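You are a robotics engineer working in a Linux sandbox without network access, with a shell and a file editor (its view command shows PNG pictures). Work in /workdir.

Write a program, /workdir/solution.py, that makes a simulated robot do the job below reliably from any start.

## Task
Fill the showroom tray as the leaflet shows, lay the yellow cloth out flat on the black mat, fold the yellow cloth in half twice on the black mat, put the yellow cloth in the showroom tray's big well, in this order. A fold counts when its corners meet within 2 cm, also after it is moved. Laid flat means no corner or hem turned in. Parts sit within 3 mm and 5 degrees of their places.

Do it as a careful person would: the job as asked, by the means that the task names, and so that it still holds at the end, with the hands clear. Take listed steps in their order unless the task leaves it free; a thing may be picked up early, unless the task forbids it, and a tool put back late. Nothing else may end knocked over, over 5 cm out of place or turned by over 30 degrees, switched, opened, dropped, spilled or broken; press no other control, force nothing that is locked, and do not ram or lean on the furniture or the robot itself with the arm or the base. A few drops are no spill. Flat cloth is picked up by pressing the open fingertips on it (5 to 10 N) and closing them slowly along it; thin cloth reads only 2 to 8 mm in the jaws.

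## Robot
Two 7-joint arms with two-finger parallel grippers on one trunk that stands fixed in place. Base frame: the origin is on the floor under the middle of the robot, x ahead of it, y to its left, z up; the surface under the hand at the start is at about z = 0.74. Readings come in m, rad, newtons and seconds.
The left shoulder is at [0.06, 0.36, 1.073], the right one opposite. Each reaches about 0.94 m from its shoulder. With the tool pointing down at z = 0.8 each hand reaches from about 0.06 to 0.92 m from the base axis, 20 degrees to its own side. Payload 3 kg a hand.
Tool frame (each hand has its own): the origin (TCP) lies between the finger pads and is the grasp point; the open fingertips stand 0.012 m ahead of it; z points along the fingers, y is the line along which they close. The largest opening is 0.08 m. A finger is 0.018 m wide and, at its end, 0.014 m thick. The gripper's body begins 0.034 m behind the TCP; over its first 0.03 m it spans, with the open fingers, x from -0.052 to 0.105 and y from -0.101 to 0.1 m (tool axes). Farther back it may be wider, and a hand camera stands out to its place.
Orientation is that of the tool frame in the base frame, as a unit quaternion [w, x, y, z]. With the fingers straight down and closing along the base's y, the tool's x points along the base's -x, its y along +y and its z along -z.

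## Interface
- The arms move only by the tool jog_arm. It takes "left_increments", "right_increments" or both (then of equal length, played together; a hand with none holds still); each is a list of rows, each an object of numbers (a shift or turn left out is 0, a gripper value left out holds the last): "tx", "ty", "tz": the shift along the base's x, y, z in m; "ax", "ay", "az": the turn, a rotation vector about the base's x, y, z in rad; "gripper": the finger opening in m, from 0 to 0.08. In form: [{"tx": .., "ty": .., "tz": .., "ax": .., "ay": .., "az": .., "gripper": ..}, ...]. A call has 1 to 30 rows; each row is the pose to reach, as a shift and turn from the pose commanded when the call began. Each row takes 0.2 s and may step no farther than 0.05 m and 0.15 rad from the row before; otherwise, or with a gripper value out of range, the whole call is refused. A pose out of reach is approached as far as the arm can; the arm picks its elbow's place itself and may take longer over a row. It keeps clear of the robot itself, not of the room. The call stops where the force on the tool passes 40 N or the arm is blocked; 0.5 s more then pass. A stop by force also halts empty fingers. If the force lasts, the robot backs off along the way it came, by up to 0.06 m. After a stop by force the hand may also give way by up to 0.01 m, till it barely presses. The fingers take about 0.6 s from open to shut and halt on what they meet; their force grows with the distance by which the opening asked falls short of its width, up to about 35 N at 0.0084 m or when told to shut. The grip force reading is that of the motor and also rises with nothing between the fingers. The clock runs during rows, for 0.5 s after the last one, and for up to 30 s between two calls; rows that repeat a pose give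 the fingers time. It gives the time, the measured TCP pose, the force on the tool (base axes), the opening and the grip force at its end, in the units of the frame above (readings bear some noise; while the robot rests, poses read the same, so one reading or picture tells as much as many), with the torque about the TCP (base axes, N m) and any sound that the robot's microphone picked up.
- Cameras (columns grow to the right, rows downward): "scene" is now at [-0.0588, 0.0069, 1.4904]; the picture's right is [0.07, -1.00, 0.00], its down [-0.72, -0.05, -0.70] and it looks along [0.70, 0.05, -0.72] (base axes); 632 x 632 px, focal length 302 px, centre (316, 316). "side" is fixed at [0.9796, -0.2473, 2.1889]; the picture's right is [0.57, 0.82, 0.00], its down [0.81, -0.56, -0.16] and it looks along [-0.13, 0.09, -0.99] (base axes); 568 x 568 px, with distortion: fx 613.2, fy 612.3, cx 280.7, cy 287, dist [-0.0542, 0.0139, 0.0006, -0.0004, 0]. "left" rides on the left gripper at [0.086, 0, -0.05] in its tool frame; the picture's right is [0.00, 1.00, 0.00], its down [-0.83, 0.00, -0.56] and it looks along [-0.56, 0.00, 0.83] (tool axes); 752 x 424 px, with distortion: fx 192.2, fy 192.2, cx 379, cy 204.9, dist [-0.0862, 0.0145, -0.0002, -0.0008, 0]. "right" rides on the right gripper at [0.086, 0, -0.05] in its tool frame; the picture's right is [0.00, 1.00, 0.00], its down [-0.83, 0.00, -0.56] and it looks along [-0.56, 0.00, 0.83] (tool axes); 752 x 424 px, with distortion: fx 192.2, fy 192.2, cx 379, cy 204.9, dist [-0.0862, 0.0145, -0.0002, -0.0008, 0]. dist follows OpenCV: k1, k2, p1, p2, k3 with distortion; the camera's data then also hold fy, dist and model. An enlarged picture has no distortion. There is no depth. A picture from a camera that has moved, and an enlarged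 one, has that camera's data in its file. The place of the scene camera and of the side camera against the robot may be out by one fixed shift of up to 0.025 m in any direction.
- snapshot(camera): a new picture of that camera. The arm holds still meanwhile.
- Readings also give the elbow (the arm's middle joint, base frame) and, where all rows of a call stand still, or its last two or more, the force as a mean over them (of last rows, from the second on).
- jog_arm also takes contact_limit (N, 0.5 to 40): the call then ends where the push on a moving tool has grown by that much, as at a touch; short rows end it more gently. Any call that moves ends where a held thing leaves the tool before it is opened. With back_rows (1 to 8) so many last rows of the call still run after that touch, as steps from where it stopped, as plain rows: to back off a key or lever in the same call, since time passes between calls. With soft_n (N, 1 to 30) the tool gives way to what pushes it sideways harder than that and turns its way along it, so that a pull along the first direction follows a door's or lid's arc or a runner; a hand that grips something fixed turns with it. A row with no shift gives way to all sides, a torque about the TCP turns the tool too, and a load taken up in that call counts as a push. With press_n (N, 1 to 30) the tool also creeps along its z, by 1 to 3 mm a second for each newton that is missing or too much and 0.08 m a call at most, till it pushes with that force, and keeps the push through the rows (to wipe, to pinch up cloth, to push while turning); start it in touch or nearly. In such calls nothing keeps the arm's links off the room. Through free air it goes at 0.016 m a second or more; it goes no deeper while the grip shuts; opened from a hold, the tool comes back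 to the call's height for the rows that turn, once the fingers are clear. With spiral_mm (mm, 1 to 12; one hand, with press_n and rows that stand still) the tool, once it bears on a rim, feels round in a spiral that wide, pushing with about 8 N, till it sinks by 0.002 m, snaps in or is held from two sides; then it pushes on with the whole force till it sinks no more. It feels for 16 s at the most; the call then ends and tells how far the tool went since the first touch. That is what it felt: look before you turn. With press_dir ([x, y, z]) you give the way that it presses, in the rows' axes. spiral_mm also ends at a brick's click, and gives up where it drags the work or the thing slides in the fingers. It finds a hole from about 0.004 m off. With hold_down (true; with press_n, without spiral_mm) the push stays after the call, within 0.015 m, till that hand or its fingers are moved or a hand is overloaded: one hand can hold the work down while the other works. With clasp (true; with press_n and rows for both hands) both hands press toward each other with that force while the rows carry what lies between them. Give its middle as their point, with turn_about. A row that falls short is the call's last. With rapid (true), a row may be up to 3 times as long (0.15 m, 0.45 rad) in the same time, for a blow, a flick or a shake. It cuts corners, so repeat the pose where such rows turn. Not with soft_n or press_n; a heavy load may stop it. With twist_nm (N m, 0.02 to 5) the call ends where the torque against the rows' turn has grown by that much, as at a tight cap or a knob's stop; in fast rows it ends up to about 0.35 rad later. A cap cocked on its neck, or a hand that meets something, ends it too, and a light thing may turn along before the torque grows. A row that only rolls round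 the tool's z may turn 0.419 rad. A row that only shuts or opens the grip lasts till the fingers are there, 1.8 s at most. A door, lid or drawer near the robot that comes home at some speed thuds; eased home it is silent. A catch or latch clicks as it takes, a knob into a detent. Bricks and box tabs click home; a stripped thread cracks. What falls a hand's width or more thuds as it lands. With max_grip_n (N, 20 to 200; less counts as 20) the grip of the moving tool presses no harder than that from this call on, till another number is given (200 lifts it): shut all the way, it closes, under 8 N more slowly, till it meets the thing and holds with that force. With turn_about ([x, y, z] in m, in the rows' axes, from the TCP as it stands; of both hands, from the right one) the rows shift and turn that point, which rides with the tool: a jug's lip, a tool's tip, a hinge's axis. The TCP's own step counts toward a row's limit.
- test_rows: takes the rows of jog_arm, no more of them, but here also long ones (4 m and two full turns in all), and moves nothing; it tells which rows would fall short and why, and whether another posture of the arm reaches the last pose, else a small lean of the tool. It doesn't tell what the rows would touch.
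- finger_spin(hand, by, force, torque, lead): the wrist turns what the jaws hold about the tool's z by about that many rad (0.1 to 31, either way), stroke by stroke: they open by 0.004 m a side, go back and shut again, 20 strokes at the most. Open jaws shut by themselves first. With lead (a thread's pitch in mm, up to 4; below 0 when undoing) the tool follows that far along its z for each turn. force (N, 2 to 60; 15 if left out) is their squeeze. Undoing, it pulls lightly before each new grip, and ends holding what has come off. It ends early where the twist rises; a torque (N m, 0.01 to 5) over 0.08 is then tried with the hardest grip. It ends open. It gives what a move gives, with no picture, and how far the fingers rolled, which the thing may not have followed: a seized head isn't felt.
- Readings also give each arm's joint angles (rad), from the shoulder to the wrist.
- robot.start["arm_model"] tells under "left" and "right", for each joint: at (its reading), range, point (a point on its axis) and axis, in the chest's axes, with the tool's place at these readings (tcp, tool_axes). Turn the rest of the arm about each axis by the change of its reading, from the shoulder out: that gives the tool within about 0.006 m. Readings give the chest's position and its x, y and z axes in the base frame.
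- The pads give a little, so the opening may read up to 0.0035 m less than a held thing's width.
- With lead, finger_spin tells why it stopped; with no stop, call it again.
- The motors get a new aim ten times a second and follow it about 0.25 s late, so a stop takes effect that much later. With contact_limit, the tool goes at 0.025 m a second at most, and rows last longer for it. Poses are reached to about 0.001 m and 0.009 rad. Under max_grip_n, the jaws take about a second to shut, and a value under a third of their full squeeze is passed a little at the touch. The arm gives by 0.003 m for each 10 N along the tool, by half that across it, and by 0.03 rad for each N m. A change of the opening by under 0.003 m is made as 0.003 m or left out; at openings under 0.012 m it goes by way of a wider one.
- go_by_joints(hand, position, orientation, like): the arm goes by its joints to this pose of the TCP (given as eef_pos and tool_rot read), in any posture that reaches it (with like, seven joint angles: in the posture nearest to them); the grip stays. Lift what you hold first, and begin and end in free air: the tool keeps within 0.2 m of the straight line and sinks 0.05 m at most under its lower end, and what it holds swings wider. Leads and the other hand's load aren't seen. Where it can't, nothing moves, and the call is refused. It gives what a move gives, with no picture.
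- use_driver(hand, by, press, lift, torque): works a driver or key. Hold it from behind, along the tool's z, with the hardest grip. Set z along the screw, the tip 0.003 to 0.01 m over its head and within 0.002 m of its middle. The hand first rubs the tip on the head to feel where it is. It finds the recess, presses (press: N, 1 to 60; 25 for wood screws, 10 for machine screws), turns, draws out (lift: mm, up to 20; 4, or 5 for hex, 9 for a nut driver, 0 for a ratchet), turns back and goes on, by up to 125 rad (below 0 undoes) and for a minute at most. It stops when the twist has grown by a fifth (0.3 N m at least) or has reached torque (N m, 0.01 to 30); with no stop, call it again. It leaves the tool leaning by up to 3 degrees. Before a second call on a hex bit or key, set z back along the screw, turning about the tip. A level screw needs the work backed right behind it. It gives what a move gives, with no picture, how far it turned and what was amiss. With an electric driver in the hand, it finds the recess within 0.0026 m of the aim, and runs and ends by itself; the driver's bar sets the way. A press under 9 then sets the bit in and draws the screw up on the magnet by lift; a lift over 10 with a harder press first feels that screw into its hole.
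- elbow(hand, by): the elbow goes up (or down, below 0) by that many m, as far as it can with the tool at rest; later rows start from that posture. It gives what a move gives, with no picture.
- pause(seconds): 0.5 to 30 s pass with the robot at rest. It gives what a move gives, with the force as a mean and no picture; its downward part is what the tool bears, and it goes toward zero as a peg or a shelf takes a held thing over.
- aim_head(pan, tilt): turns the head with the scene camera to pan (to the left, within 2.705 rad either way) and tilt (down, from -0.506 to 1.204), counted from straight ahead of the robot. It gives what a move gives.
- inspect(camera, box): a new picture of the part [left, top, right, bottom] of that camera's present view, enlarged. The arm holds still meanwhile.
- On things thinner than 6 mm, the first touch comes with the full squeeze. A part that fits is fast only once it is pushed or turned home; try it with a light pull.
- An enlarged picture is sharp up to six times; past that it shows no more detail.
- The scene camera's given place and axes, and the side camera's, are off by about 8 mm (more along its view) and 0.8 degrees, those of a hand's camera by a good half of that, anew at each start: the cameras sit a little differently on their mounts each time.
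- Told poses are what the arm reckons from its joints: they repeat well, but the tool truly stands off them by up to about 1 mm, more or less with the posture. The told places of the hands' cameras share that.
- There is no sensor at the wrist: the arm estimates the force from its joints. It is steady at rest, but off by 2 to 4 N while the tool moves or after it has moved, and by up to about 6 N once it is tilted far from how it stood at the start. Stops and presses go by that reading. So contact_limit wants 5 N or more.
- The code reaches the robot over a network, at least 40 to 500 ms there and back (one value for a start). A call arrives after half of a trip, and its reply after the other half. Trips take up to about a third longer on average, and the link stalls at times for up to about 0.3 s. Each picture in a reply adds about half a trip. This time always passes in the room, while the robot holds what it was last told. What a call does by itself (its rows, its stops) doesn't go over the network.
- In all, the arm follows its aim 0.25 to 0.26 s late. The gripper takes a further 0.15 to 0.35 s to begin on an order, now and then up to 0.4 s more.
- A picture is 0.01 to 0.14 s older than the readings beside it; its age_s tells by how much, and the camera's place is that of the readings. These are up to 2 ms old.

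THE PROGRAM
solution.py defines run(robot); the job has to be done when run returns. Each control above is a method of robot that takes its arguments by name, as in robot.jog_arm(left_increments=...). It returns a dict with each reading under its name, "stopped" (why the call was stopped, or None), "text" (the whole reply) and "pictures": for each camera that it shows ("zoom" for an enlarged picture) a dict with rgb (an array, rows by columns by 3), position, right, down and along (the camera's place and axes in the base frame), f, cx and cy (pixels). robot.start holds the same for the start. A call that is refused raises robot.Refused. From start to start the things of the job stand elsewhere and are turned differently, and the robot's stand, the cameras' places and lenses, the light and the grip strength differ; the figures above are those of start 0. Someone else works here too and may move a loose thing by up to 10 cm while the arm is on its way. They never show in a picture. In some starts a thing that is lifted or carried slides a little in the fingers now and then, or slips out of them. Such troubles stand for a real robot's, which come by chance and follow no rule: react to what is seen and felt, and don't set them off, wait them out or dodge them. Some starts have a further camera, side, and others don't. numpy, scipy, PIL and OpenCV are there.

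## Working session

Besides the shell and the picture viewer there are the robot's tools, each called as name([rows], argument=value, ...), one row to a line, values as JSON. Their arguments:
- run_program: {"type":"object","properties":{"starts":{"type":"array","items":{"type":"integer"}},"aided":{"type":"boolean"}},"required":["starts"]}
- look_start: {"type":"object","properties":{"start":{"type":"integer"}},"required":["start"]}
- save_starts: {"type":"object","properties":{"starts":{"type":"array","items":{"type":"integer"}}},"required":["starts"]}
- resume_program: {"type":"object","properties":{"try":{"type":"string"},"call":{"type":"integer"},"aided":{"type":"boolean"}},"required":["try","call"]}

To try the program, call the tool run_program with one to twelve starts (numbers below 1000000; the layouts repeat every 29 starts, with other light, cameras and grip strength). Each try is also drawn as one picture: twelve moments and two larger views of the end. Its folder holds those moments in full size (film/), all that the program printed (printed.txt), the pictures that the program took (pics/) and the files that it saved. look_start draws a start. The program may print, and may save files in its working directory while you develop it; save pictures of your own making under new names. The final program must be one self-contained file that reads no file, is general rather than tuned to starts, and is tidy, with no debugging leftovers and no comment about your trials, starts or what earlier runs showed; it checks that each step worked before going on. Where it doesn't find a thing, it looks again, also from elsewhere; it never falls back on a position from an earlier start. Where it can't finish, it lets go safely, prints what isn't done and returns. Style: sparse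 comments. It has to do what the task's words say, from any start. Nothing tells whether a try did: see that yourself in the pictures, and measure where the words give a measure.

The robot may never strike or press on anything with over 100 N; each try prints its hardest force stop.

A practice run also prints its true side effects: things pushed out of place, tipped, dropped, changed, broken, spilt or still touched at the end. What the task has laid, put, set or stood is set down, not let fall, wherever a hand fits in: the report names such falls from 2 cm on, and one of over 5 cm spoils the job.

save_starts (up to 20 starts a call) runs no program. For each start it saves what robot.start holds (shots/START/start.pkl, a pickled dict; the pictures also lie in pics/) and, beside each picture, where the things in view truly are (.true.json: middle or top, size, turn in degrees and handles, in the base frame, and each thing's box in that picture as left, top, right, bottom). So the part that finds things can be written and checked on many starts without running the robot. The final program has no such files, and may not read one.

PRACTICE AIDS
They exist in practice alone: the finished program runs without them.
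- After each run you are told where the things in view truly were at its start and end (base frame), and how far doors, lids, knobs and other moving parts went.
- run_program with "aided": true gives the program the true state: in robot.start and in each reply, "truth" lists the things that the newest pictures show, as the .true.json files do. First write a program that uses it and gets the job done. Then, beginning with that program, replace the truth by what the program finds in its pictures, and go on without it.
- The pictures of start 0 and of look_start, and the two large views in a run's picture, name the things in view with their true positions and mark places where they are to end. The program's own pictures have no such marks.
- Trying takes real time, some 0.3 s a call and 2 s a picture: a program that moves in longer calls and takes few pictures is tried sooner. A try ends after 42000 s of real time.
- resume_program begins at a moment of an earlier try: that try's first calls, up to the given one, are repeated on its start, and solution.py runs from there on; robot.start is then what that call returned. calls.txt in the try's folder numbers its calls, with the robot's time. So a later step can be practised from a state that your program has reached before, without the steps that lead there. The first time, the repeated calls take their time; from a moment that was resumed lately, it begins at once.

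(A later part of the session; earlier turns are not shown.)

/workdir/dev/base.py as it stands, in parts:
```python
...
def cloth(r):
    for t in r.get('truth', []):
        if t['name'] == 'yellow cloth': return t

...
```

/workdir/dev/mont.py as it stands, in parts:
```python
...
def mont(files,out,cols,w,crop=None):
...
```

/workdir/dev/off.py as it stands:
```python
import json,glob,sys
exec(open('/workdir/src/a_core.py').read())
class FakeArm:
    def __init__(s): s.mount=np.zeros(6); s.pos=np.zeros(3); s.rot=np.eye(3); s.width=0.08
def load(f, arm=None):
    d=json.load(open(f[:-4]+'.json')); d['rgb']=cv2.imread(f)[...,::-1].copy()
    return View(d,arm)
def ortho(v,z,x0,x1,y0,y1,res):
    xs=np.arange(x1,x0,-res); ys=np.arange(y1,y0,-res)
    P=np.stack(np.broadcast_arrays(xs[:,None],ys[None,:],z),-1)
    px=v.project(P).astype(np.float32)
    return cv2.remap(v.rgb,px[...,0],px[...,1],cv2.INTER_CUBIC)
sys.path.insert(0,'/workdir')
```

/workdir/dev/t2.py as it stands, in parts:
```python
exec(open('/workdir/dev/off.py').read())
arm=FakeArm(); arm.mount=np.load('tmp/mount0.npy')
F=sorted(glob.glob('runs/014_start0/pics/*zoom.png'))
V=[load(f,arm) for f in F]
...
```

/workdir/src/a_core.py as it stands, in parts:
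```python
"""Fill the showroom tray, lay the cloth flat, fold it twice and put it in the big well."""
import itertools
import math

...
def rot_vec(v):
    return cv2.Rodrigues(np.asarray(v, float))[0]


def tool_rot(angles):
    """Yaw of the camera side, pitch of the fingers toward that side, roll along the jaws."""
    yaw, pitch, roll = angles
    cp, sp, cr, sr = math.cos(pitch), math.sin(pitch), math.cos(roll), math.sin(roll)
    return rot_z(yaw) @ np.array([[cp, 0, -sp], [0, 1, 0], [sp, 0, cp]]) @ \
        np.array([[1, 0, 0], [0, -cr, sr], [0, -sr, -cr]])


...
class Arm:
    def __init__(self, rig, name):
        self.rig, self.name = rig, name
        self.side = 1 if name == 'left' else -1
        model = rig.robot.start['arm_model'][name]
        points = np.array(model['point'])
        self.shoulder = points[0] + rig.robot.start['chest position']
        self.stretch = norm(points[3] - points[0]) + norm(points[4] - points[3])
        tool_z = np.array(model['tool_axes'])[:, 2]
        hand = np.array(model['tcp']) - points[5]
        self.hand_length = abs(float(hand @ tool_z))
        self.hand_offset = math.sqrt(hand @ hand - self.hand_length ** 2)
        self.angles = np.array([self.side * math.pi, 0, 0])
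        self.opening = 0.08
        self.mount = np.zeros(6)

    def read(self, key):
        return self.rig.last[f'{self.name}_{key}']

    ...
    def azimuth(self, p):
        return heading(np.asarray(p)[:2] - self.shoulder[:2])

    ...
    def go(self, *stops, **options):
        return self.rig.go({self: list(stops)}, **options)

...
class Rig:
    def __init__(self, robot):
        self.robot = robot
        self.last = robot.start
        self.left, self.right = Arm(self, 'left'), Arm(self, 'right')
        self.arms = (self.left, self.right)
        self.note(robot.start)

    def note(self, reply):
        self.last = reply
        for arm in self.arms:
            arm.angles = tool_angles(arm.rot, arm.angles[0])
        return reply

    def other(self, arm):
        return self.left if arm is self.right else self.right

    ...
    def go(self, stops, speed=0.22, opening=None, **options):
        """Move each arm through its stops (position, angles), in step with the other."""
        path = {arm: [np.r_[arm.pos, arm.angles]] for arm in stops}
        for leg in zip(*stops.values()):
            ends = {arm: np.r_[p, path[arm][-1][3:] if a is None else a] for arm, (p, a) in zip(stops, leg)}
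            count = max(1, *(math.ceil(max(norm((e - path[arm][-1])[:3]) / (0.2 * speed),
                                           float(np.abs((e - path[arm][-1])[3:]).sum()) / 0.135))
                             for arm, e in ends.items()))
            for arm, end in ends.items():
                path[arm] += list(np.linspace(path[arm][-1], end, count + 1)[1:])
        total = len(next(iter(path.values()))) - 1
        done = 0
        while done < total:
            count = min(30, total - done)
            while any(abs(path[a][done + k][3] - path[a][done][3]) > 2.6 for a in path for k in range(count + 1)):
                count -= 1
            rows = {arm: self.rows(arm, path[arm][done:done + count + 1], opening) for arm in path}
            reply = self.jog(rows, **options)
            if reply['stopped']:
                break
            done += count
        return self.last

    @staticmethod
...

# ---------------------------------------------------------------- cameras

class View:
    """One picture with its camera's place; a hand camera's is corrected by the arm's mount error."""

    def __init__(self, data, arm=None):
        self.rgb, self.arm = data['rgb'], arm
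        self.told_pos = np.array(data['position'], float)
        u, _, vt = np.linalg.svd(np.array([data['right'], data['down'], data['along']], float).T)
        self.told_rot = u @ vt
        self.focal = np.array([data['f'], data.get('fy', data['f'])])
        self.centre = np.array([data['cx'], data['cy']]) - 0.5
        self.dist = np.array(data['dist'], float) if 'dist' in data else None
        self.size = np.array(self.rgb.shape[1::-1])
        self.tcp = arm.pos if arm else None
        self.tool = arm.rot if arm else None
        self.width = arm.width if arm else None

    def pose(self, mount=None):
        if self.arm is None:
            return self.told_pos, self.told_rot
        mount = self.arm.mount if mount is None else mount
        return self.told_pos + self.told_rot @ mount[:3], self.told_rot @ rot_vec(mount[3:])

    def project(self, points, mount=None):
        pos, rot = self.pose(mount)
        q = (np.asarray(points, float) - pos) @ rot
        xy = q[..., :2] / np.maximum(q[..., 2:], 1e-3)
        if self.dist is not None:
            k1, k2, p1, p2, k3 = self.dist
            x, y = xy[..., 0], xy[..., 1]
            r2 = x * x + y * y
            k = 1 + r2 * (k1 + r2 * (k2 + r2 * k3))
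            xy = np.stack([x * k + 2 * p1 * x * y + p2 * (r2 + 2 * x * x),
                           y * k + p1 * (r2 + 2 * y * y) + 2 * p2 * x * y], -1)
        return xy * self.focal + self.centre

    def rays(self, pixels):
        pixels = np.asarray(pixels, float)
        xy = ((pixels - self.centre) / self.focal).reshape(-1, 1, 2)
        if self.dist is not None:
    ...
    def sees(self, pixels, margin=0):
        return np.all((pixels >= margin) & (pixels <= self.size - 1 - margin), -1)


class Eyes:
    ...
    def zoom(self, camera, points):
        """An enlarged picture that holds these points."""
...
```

View /workdir/tmp/m1.png

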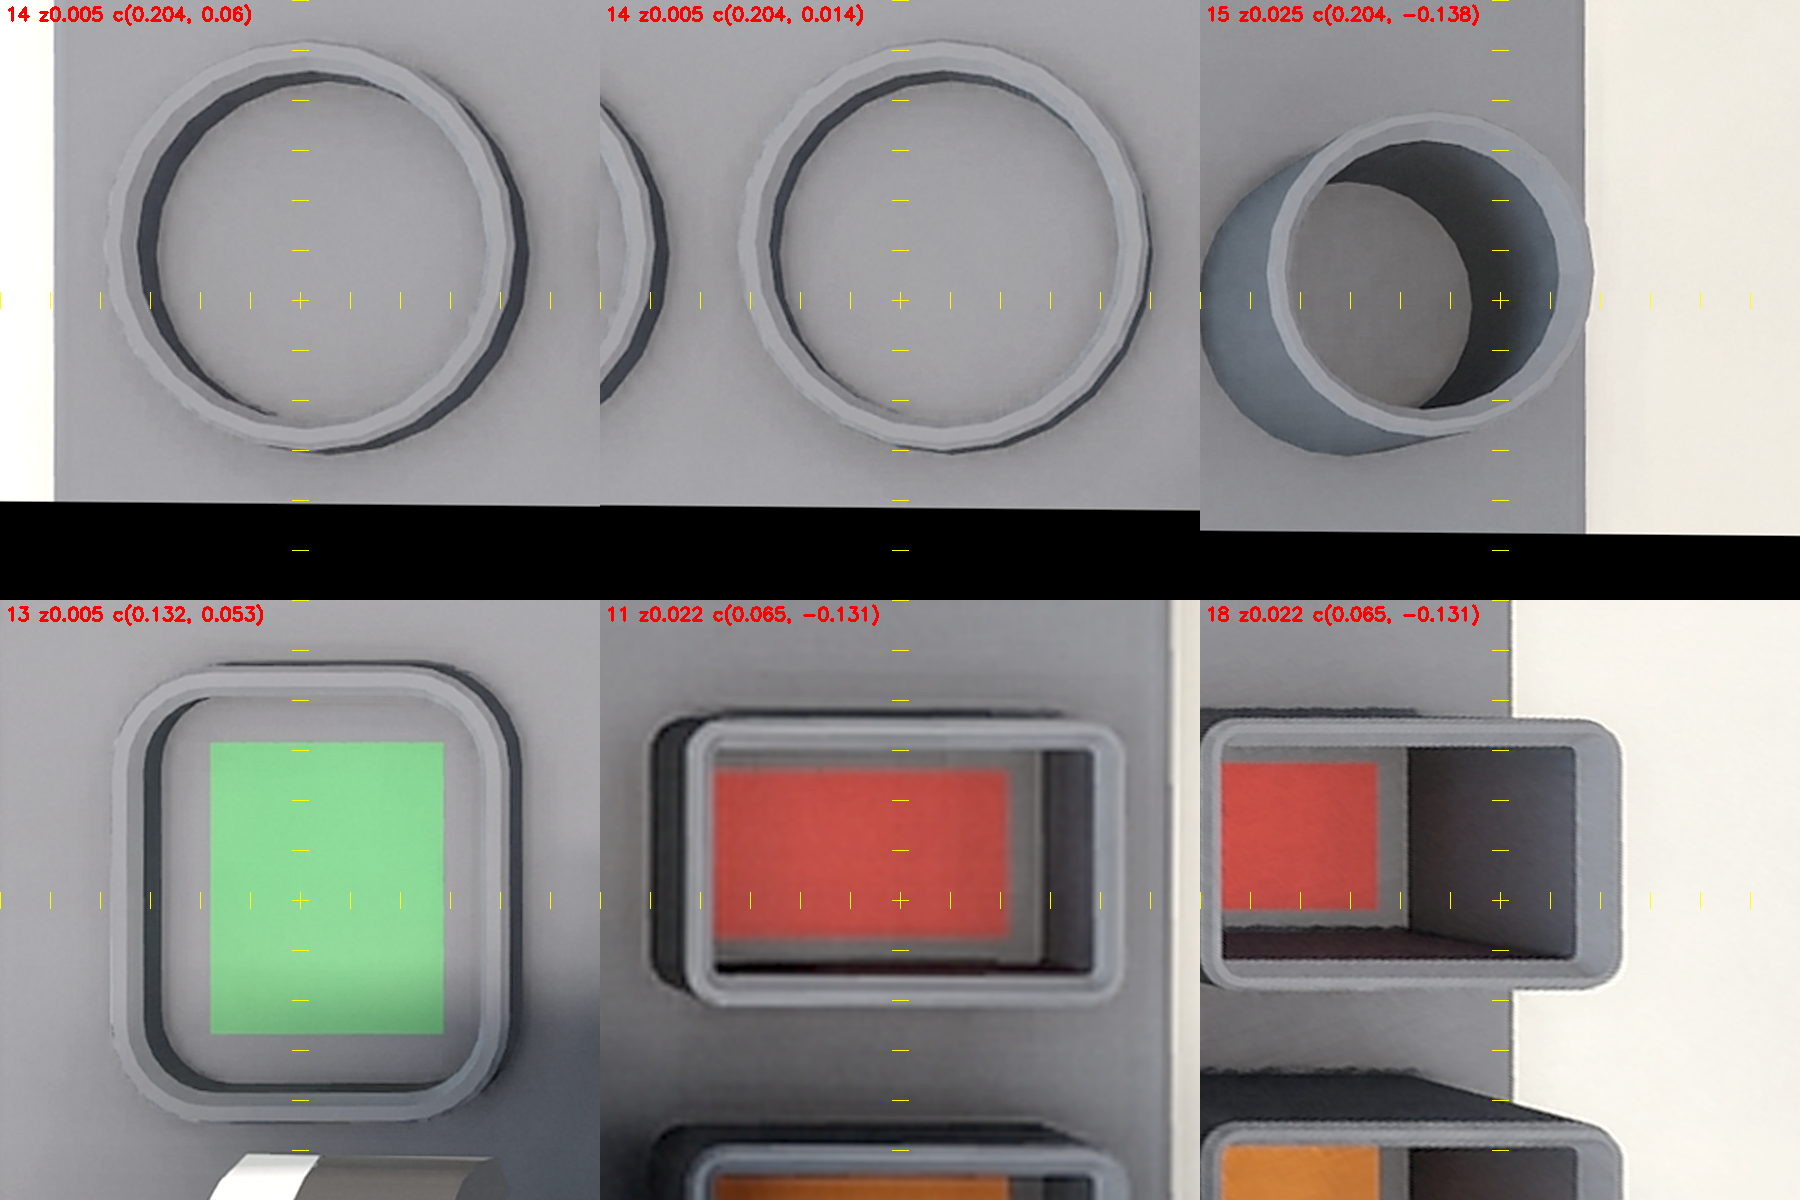

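```bash
cd /workdir; cat > dev/t3.py <<'EOF'
exec(open('/workdir/dev/off.py').read())
np.set_printoptions(precision=4,suppress=True,linewidth=160)
arm=FakeArm(); arm.mount=np.load('tmp/mount0.npy')
F=sorted(glob.glob('runs/014_start0/pics/*zoom.png'))
V=[load(f,arm) for f in F]
G=[ndimage.gaussian_filter(np.log(v.rgb.mean(-1)+10),0.6) for v in V]
well=np.array([0.638,-0.335,0.748])
def val(i,P):
    px=V[i].project(P+well); ok=V[i].sees(px,2)
    return ndimage.map_coordinates(G[i],[px[:,1],px[:,0]],order=1),ok
th=np.linspace(0,2*np.pi,180,endpoint=False); N=np.c_[np.cos(th),np.sin(th),0*th]
def score(p,views):
    tot=0
    for i in views:
        cam=V[i].pose()[0]-well; c=np.array([p[0],p[1],0])
        for r,s in((p[2],1),(p[3],-1)):
            P=c+r*N; d=(P-cam); slope=s*(d*N).sum(1)/-d[:,2]
            a,ok=val(i,P-s*N*0.0002); b,_=val(i,P+s*N*0.0002)
            tot+=((a-b)*ok*(slope>0.2)).sum()
    return -tot
for c,r in (((.209,.059),.018),((.209,.0096),.018),((.209,-.04),.018),((.209,-.089),.018),((.209,-.131),.015)):
    best=min((optimize.minimize(score,[c[0]+dx,c[1]+dy,r,r+.003],args=([1,7,10,12,14,15,4],),method='Nelder-Mead',options=dict(xatol=1e-5,initial_simplex=np.array([c[0]+dx,c[1]+dy,r,r+.003])+np.r_[np.zeros((1,4)),np.eye(4)*.0006])) for dx in(-.001,0,.001) for dy in(-.003,-.0015,0,.0015,.003)),key=lambda s:s.fun)
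    print(best.x,best.fun)
def tile(i,z,c,h,res):
    im=ortho(V[i],0.748+z,well[0]+c[0]-h,well[0]+c[0]+h,well[1]+c[1]-h,well[1]+c[1]+h,res)[:600,:600]
    im=np.clip((im.astype(float)/255)**0.6*300,0,255).astype(np.uint8)[...,::-1].copy()
    for t in np.arange(-h,h+1e-6,h/6):
        p=int(round((h-t)/res)); cv2.line(im,(p,292),(p,308),(0,255,255),1); cv2.line(im,(292,p),(308,p),(0,255,255),1)
    cv2.putText(im,f'{i} z{z} c{c} h{h}',(5,20),0,.6,(0,0,255),2)
    return im
from dev.mont import mont
mont([tile(8,0.0,(0.0,-.1),.09,.0003),tile(11,0.0,(0.0,-.1),.09,.0003),tile(9,0.0,(0.075,-0.04),.18,.0006),
tile(8,0.0,(0.069,-.128),.03,.0001),tile(11,0.0,(0.069,-0.128),.03,.0001),tile(18,0.03,(0.069,-0.128),.03,.0001)],'tmp/m1.png',3,600)
EOF
python3 dev/t3.py
```

```text
[0.2101 0.0602 0.0176 0.0208] -372.4793880577541
[0.2102 0.0103 0.0176 0.0209] -283.8970287895166
[ 0.2103 -0.0397  0.0176  0.0209] -190.65543914787793
[ 0.2103 -0.0898  0.0176  0.0208] -206.58908773453993
[ 0.2103 -0.1398  0.0147  0.0178] -254.63847633465718
```

View /workdir/tmp/m1.png

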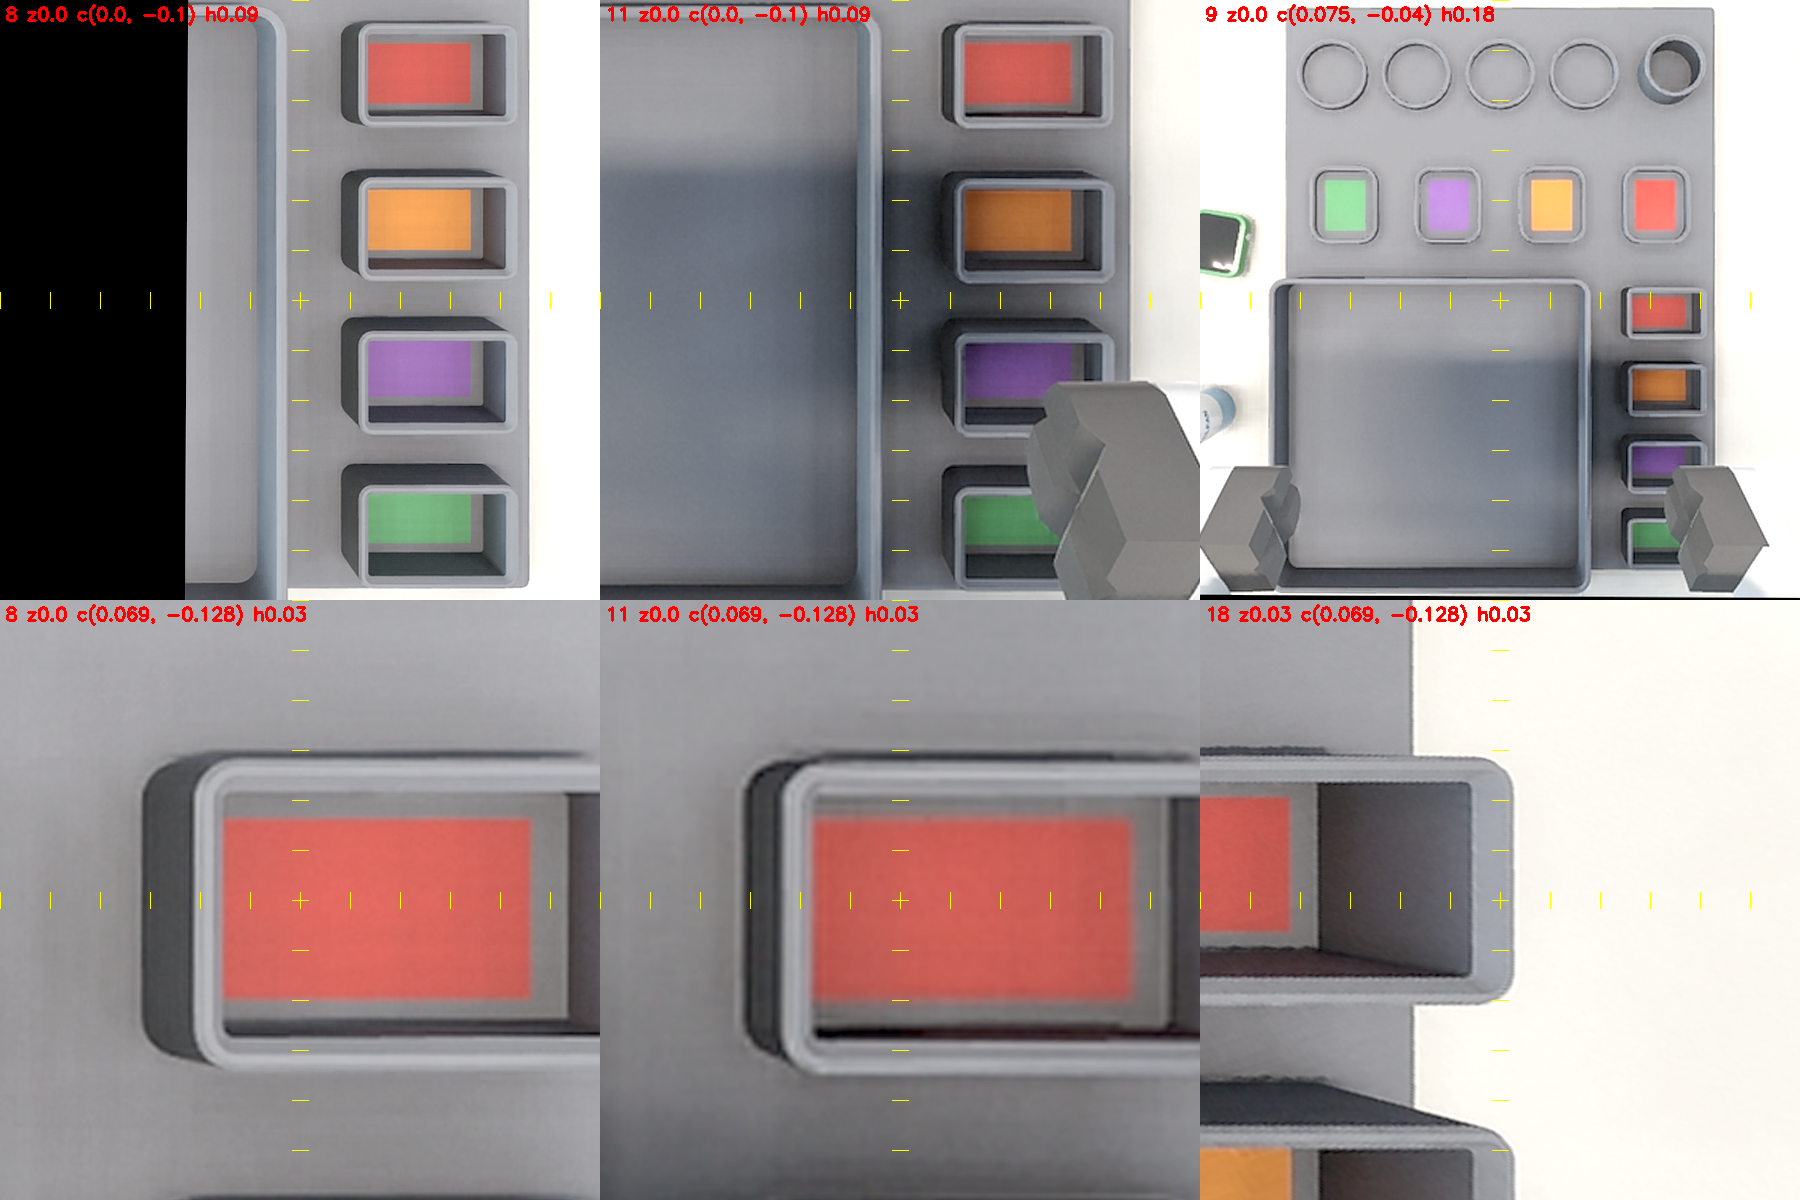

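```bash
cd /workdir; python3 - <<'EOF'
s=open('src/a_core.py').read()
i=s.index('# ---------------------------------------------------------------- cameras')
s=s[:i]+'''# ---------------------------------------------------------------- cameras

class View:
    """One picture; its camera's told place is corrected by that camera's mount error."""

    def __init__(self, data, camera):
        self.rgb, self.camera = data['rgb'], camera
        self.told_pos = np.array(data['position'], float)
        u, _, vt = np.linalg.svd(np.array([data['right'], data['down'], data['along']], float).T)
        self.told_rot = u @ vt
        self.focal = np.array([data['f'], data.get('fy', data['f'])])
        self.centre = np.array([data['cx'], data['cy']]) - 0.5
        self.dist = np.array(data['dist'], float) if 'dist' in data else None
        self.size = np.array(self.rgb.shape[1::-1])
        self.hands = {arm.name: (arm.pos, arm.rot, arm.width) for arm in camera.rig.arms}
        self.tints = {}

    def pose(self):
        mount = self.camera.mount
        return self.told_pos + self.told_rot @ mount[:3], self.told_rot @ rot_vec(mount[3:])

    @property
    def eye(self):
        return self.pose()[0]

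    def project(self, points):
        pos, rot = self.pose()
        q = (np.asarray(points, float) - pos) @ rot
        xy = q[..., :2] / np.maximum(q[..., 2:], 1e-3)
        if self.dist is not None:
            k1, k2, p1, p2, k3 = self.dist
            x, y = xy[..., 0], xy[..., 1]
            r2 = x * x + y * y
            k = 1 + r2 * (k1 + r2 * (k2 + r2 * k3))
            xy = np.stack([x * k + 2 * p1 * x * y + p2 * (r2 + 2 * x * x),
                           y * k + p1 * (r2 + 2 * y * y) + 2 * p2 * x * y], -1)
        return xy * self.focal + self.centre

    def rays(self, pixels):
        pixels = np.asarray(pixels, float)
        xy = ((pixels - self.centre) / self.focal).reshape(-1, 1, 2)
        if self.dist is not None:
            xy = cv2.undistortPointsIter(xy, np.eye(3), self.dist, None, None,
                                         (cv2.TERM_CRITERIA_COUNT, 30, 0))
        return (np.c_[xy.reshape(-1, 2), np.ones(len(xy))] @ self.pose()[1].T).reshape(*pixels.shape[:-1], 3)

    def on_plane(self, pixels, z):
        pos, rays = self.eye, self.rays(pixels)
        return pos + rays * (z - pos[2]) / rays[..., 2:]

    def sees(self, pixels, margin=0):
        return np.all((pixels >= margin) & (pixels <= self.size - 1 - margin), -1)


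class Camera:
    def __init__(self, rig, name, arm=None):
        self.rig, self.name, self.arm = rig, name, arm
        self.mount = np.zeros(6)
        self.gain = np.ones(3)
        pictures = rig.robot.start['pictures']
        self.whole = View(pictures[name], self) if name in pictures else None

    def snap(self):
        self.whole = View(self.rig.robot.snapshot(camera=self.name)['pictures'][self.name], self)
        return self.whole

    def expected(self):
        """The last whole view, moved to where the camera is now."""
        view = copy.copy(self.whole or self.snap())
        if self.arm:
            pos, rot, _ = view.hands[self.name]
            turn = self.arm.rot @ rot.T
            view.told_pos, view.told_rot = self.arm.pos + turn @ (view.told_pos - pos), turn @ view.told_rot
        return view

    def zoom(self, points):
        """An enlarged picture that holds these points."""
        view = self.expected()
        pixels = np.clip(view.project(np.reshape(points, (-1, 3))), 0, view.size)
        half = np.maximum(np.ptp(pixels, axis=0) / 2, view.size / 14)
        middle = np.clip((pixels.max(0) + pixels.min(0)) / 2, view.size / 14, view.size * 13 / 14)
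        box = np.r_[np.maximum(middle - half, 0), np.minimum(middle + half, view.size)]
        reply = self.rig.robot.inspect(camera=self.name, box=[int(v) for v in box])
        return View(reply['pictures']['zoom'], self)


def cube(centre, half):
    return np.asarray(centre) + np.array(list(itertools.product((-1, 1), repeat=3))) * half
'''
s=s.replace("import itertools\n","import copy\nimport itertools\n")
s=s.replace("        self.mount = np.zeros(6)\n\n    def read","\n    def read")
s=s.replace("""        self.note(robot.start)

""","""        self.note(robot.start)
        self.head = Camera(self, 'scene')
        for arm in self.arms:
            arm.camera = Camera(self, arm.name, arm)

""")
s=s.replace("""            if reply['stopped']:
                break
            done += count
        return self.last
""","""            if reply['stopped'] or 'out of reach' in reply['text']:
                return False
            done += count
        return True
""")
s=s.replace('"""Move each arm through its stops (position, angles), in step with the other."""','"""Move each arm through its stops (position, angles) in step with the other; tell if they got there."""')
open('src/a_core.py','w').write(s)
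EOF
cat > dev/dbg.py <<'EOF'


# ---- practice helpers
import pickle
np.set_printoptions(precision=4, suppress=True, linewidth=170)
def truth(reply, name):
    return [t for t in reply.get('truth', []) if name in t['name']]
def say(tag, arm):
    print(tag, arm.rig.last['time_s'], arm.pos, np.round(arm.angles, 2), 'F', arm.read('ft_force'), 'w', arm.width, arm.rig.last['stopped'])
class Spy:
    """Keeps the newest truth."""
    def __init__(s, robot):
        s._r = robot; s.cloth = None; s.things = []; s.t = 0
        s._see(robot.start)
    def _see(s, r):
        if isinstance(r, dict) and r.get('time_s'): s.t = r['time_s']
        if isinstance(r, dict) and r.get('truth') and r.get('pictures'):
            s.things = r['truth']
            c = truth(r, 'cloth')
            if c: s.cloth = c[0]
    def __getattr__(s, k):
        v = getattr(s._r, k)
        if k in ('start', 'Refused'): return v
        def f(**kw):
            r = v(**kw); s._see(r)
            if k in ('jog_arm', 'go_by_joints', 'elbow'):
                ex = [l for l in r['text'].split('\n') if not l.startswith(('left_', 'right_', 'time_s', 'chest', 'head pan', 'left joints allow', 'right joints allow'))]
                if ex: print('   [%s]' % r['time_s'], ' | '.join(ex)[:300])
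            return r
        return f
    def own(s): return np.array(s.cloth['own_corners'])
    def tell(s, tag): print(tag, s.cloth['own_corners'], s.cloth['lies_open'], s.cloth['top_z'])
def pack_view(v, things=None):
    d = {k: x for k, x in vars(v).items() if k not in ('camera', 'tints', 'rgb', 'hidden')}
    d['png'] = cv2.imencode('.png', v.rgb)[1]; d['name'] = v.camera.name; d['mount'] = v.camera.mount.copy(); d['gain'] = v.camera.gain.copy(); d['things'] = things
    return d
EOF
cat > dev/e10.py <<'EOF'

def run(robot):
    robot = Spy(robot)
    rig = Rig(robot); L, R = rig.left, rig.right
    well = np.array([t for t in robot.things if 'well' in t['name']][0]['top'])
    views = []
    def keep(tag, v): views.append((tag, pack_view(v, robot.things)))
    def pose(arm, cam, yaw, pitch):
        a = (arm.azimuth(cam) + arm.side * yaw, pitch, 0)
        return (np.array(cam) - tool_rot(a) @ [0.086, 0, -0.05], a)
    rig.go({L: [([0.6, 0.5, 1.0], (math.pi, 0, 0))], R: [pose(R, [0.68, -0.3, 1.07], math.pi, 0.3)]})
    keep('wide', R.camera.snap())
    row = well + [0.132, -0.04, 0]
    pts = cube(row, [0.04, 0.125, 0])
    for off, yaw, pitch in (([-0.08, 0, 0.2], math.pi, 0.2), ([0, 0.04, 0.24], math.pi / 2, 0.6), ([0, 0, 0.19], 0, 0.6)):
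        R.go(pose(R, row + off, yaw, pitch)); keep('tray', R.camera.zoom(pts))
    keep('leaflet', R.camera.snap())
    c = well + [0.075, 0.24, 0]
    area = cube(c, [0.19, 0.19, 0.0])
    for off in ((0.09, -0.08), (0.07, 0.07), (-0.05, 0.08), (-0.05, -0.08)):
        R.go(pose(R, c + [*off, 0.3], 0, 0.6)); keep('survey', R.camera.zoom(area))
    R.go(([0.6, -0.55, 1.0], (-1.5, 0, 0)))
    keep('scene', rig.head.zoom(cube(c, [0.2, 0.22, 0.03])))
    for off, yaw, pitch in (([-0.08, 0.08, 0.27], math.pi, 0.2), ([0, 0.1, 0.28], 0, 0.6)):
        L.go(pose(L, c + off, yaw, pitch)); keep('left', L.camera.zoom(area))
    pickle.dump(views, open('views.pkl', 'wb'))
EOF
cat src/a_core.py dev/dbg.py dev/e10.py > solution.py
```

```text
(no output)
```

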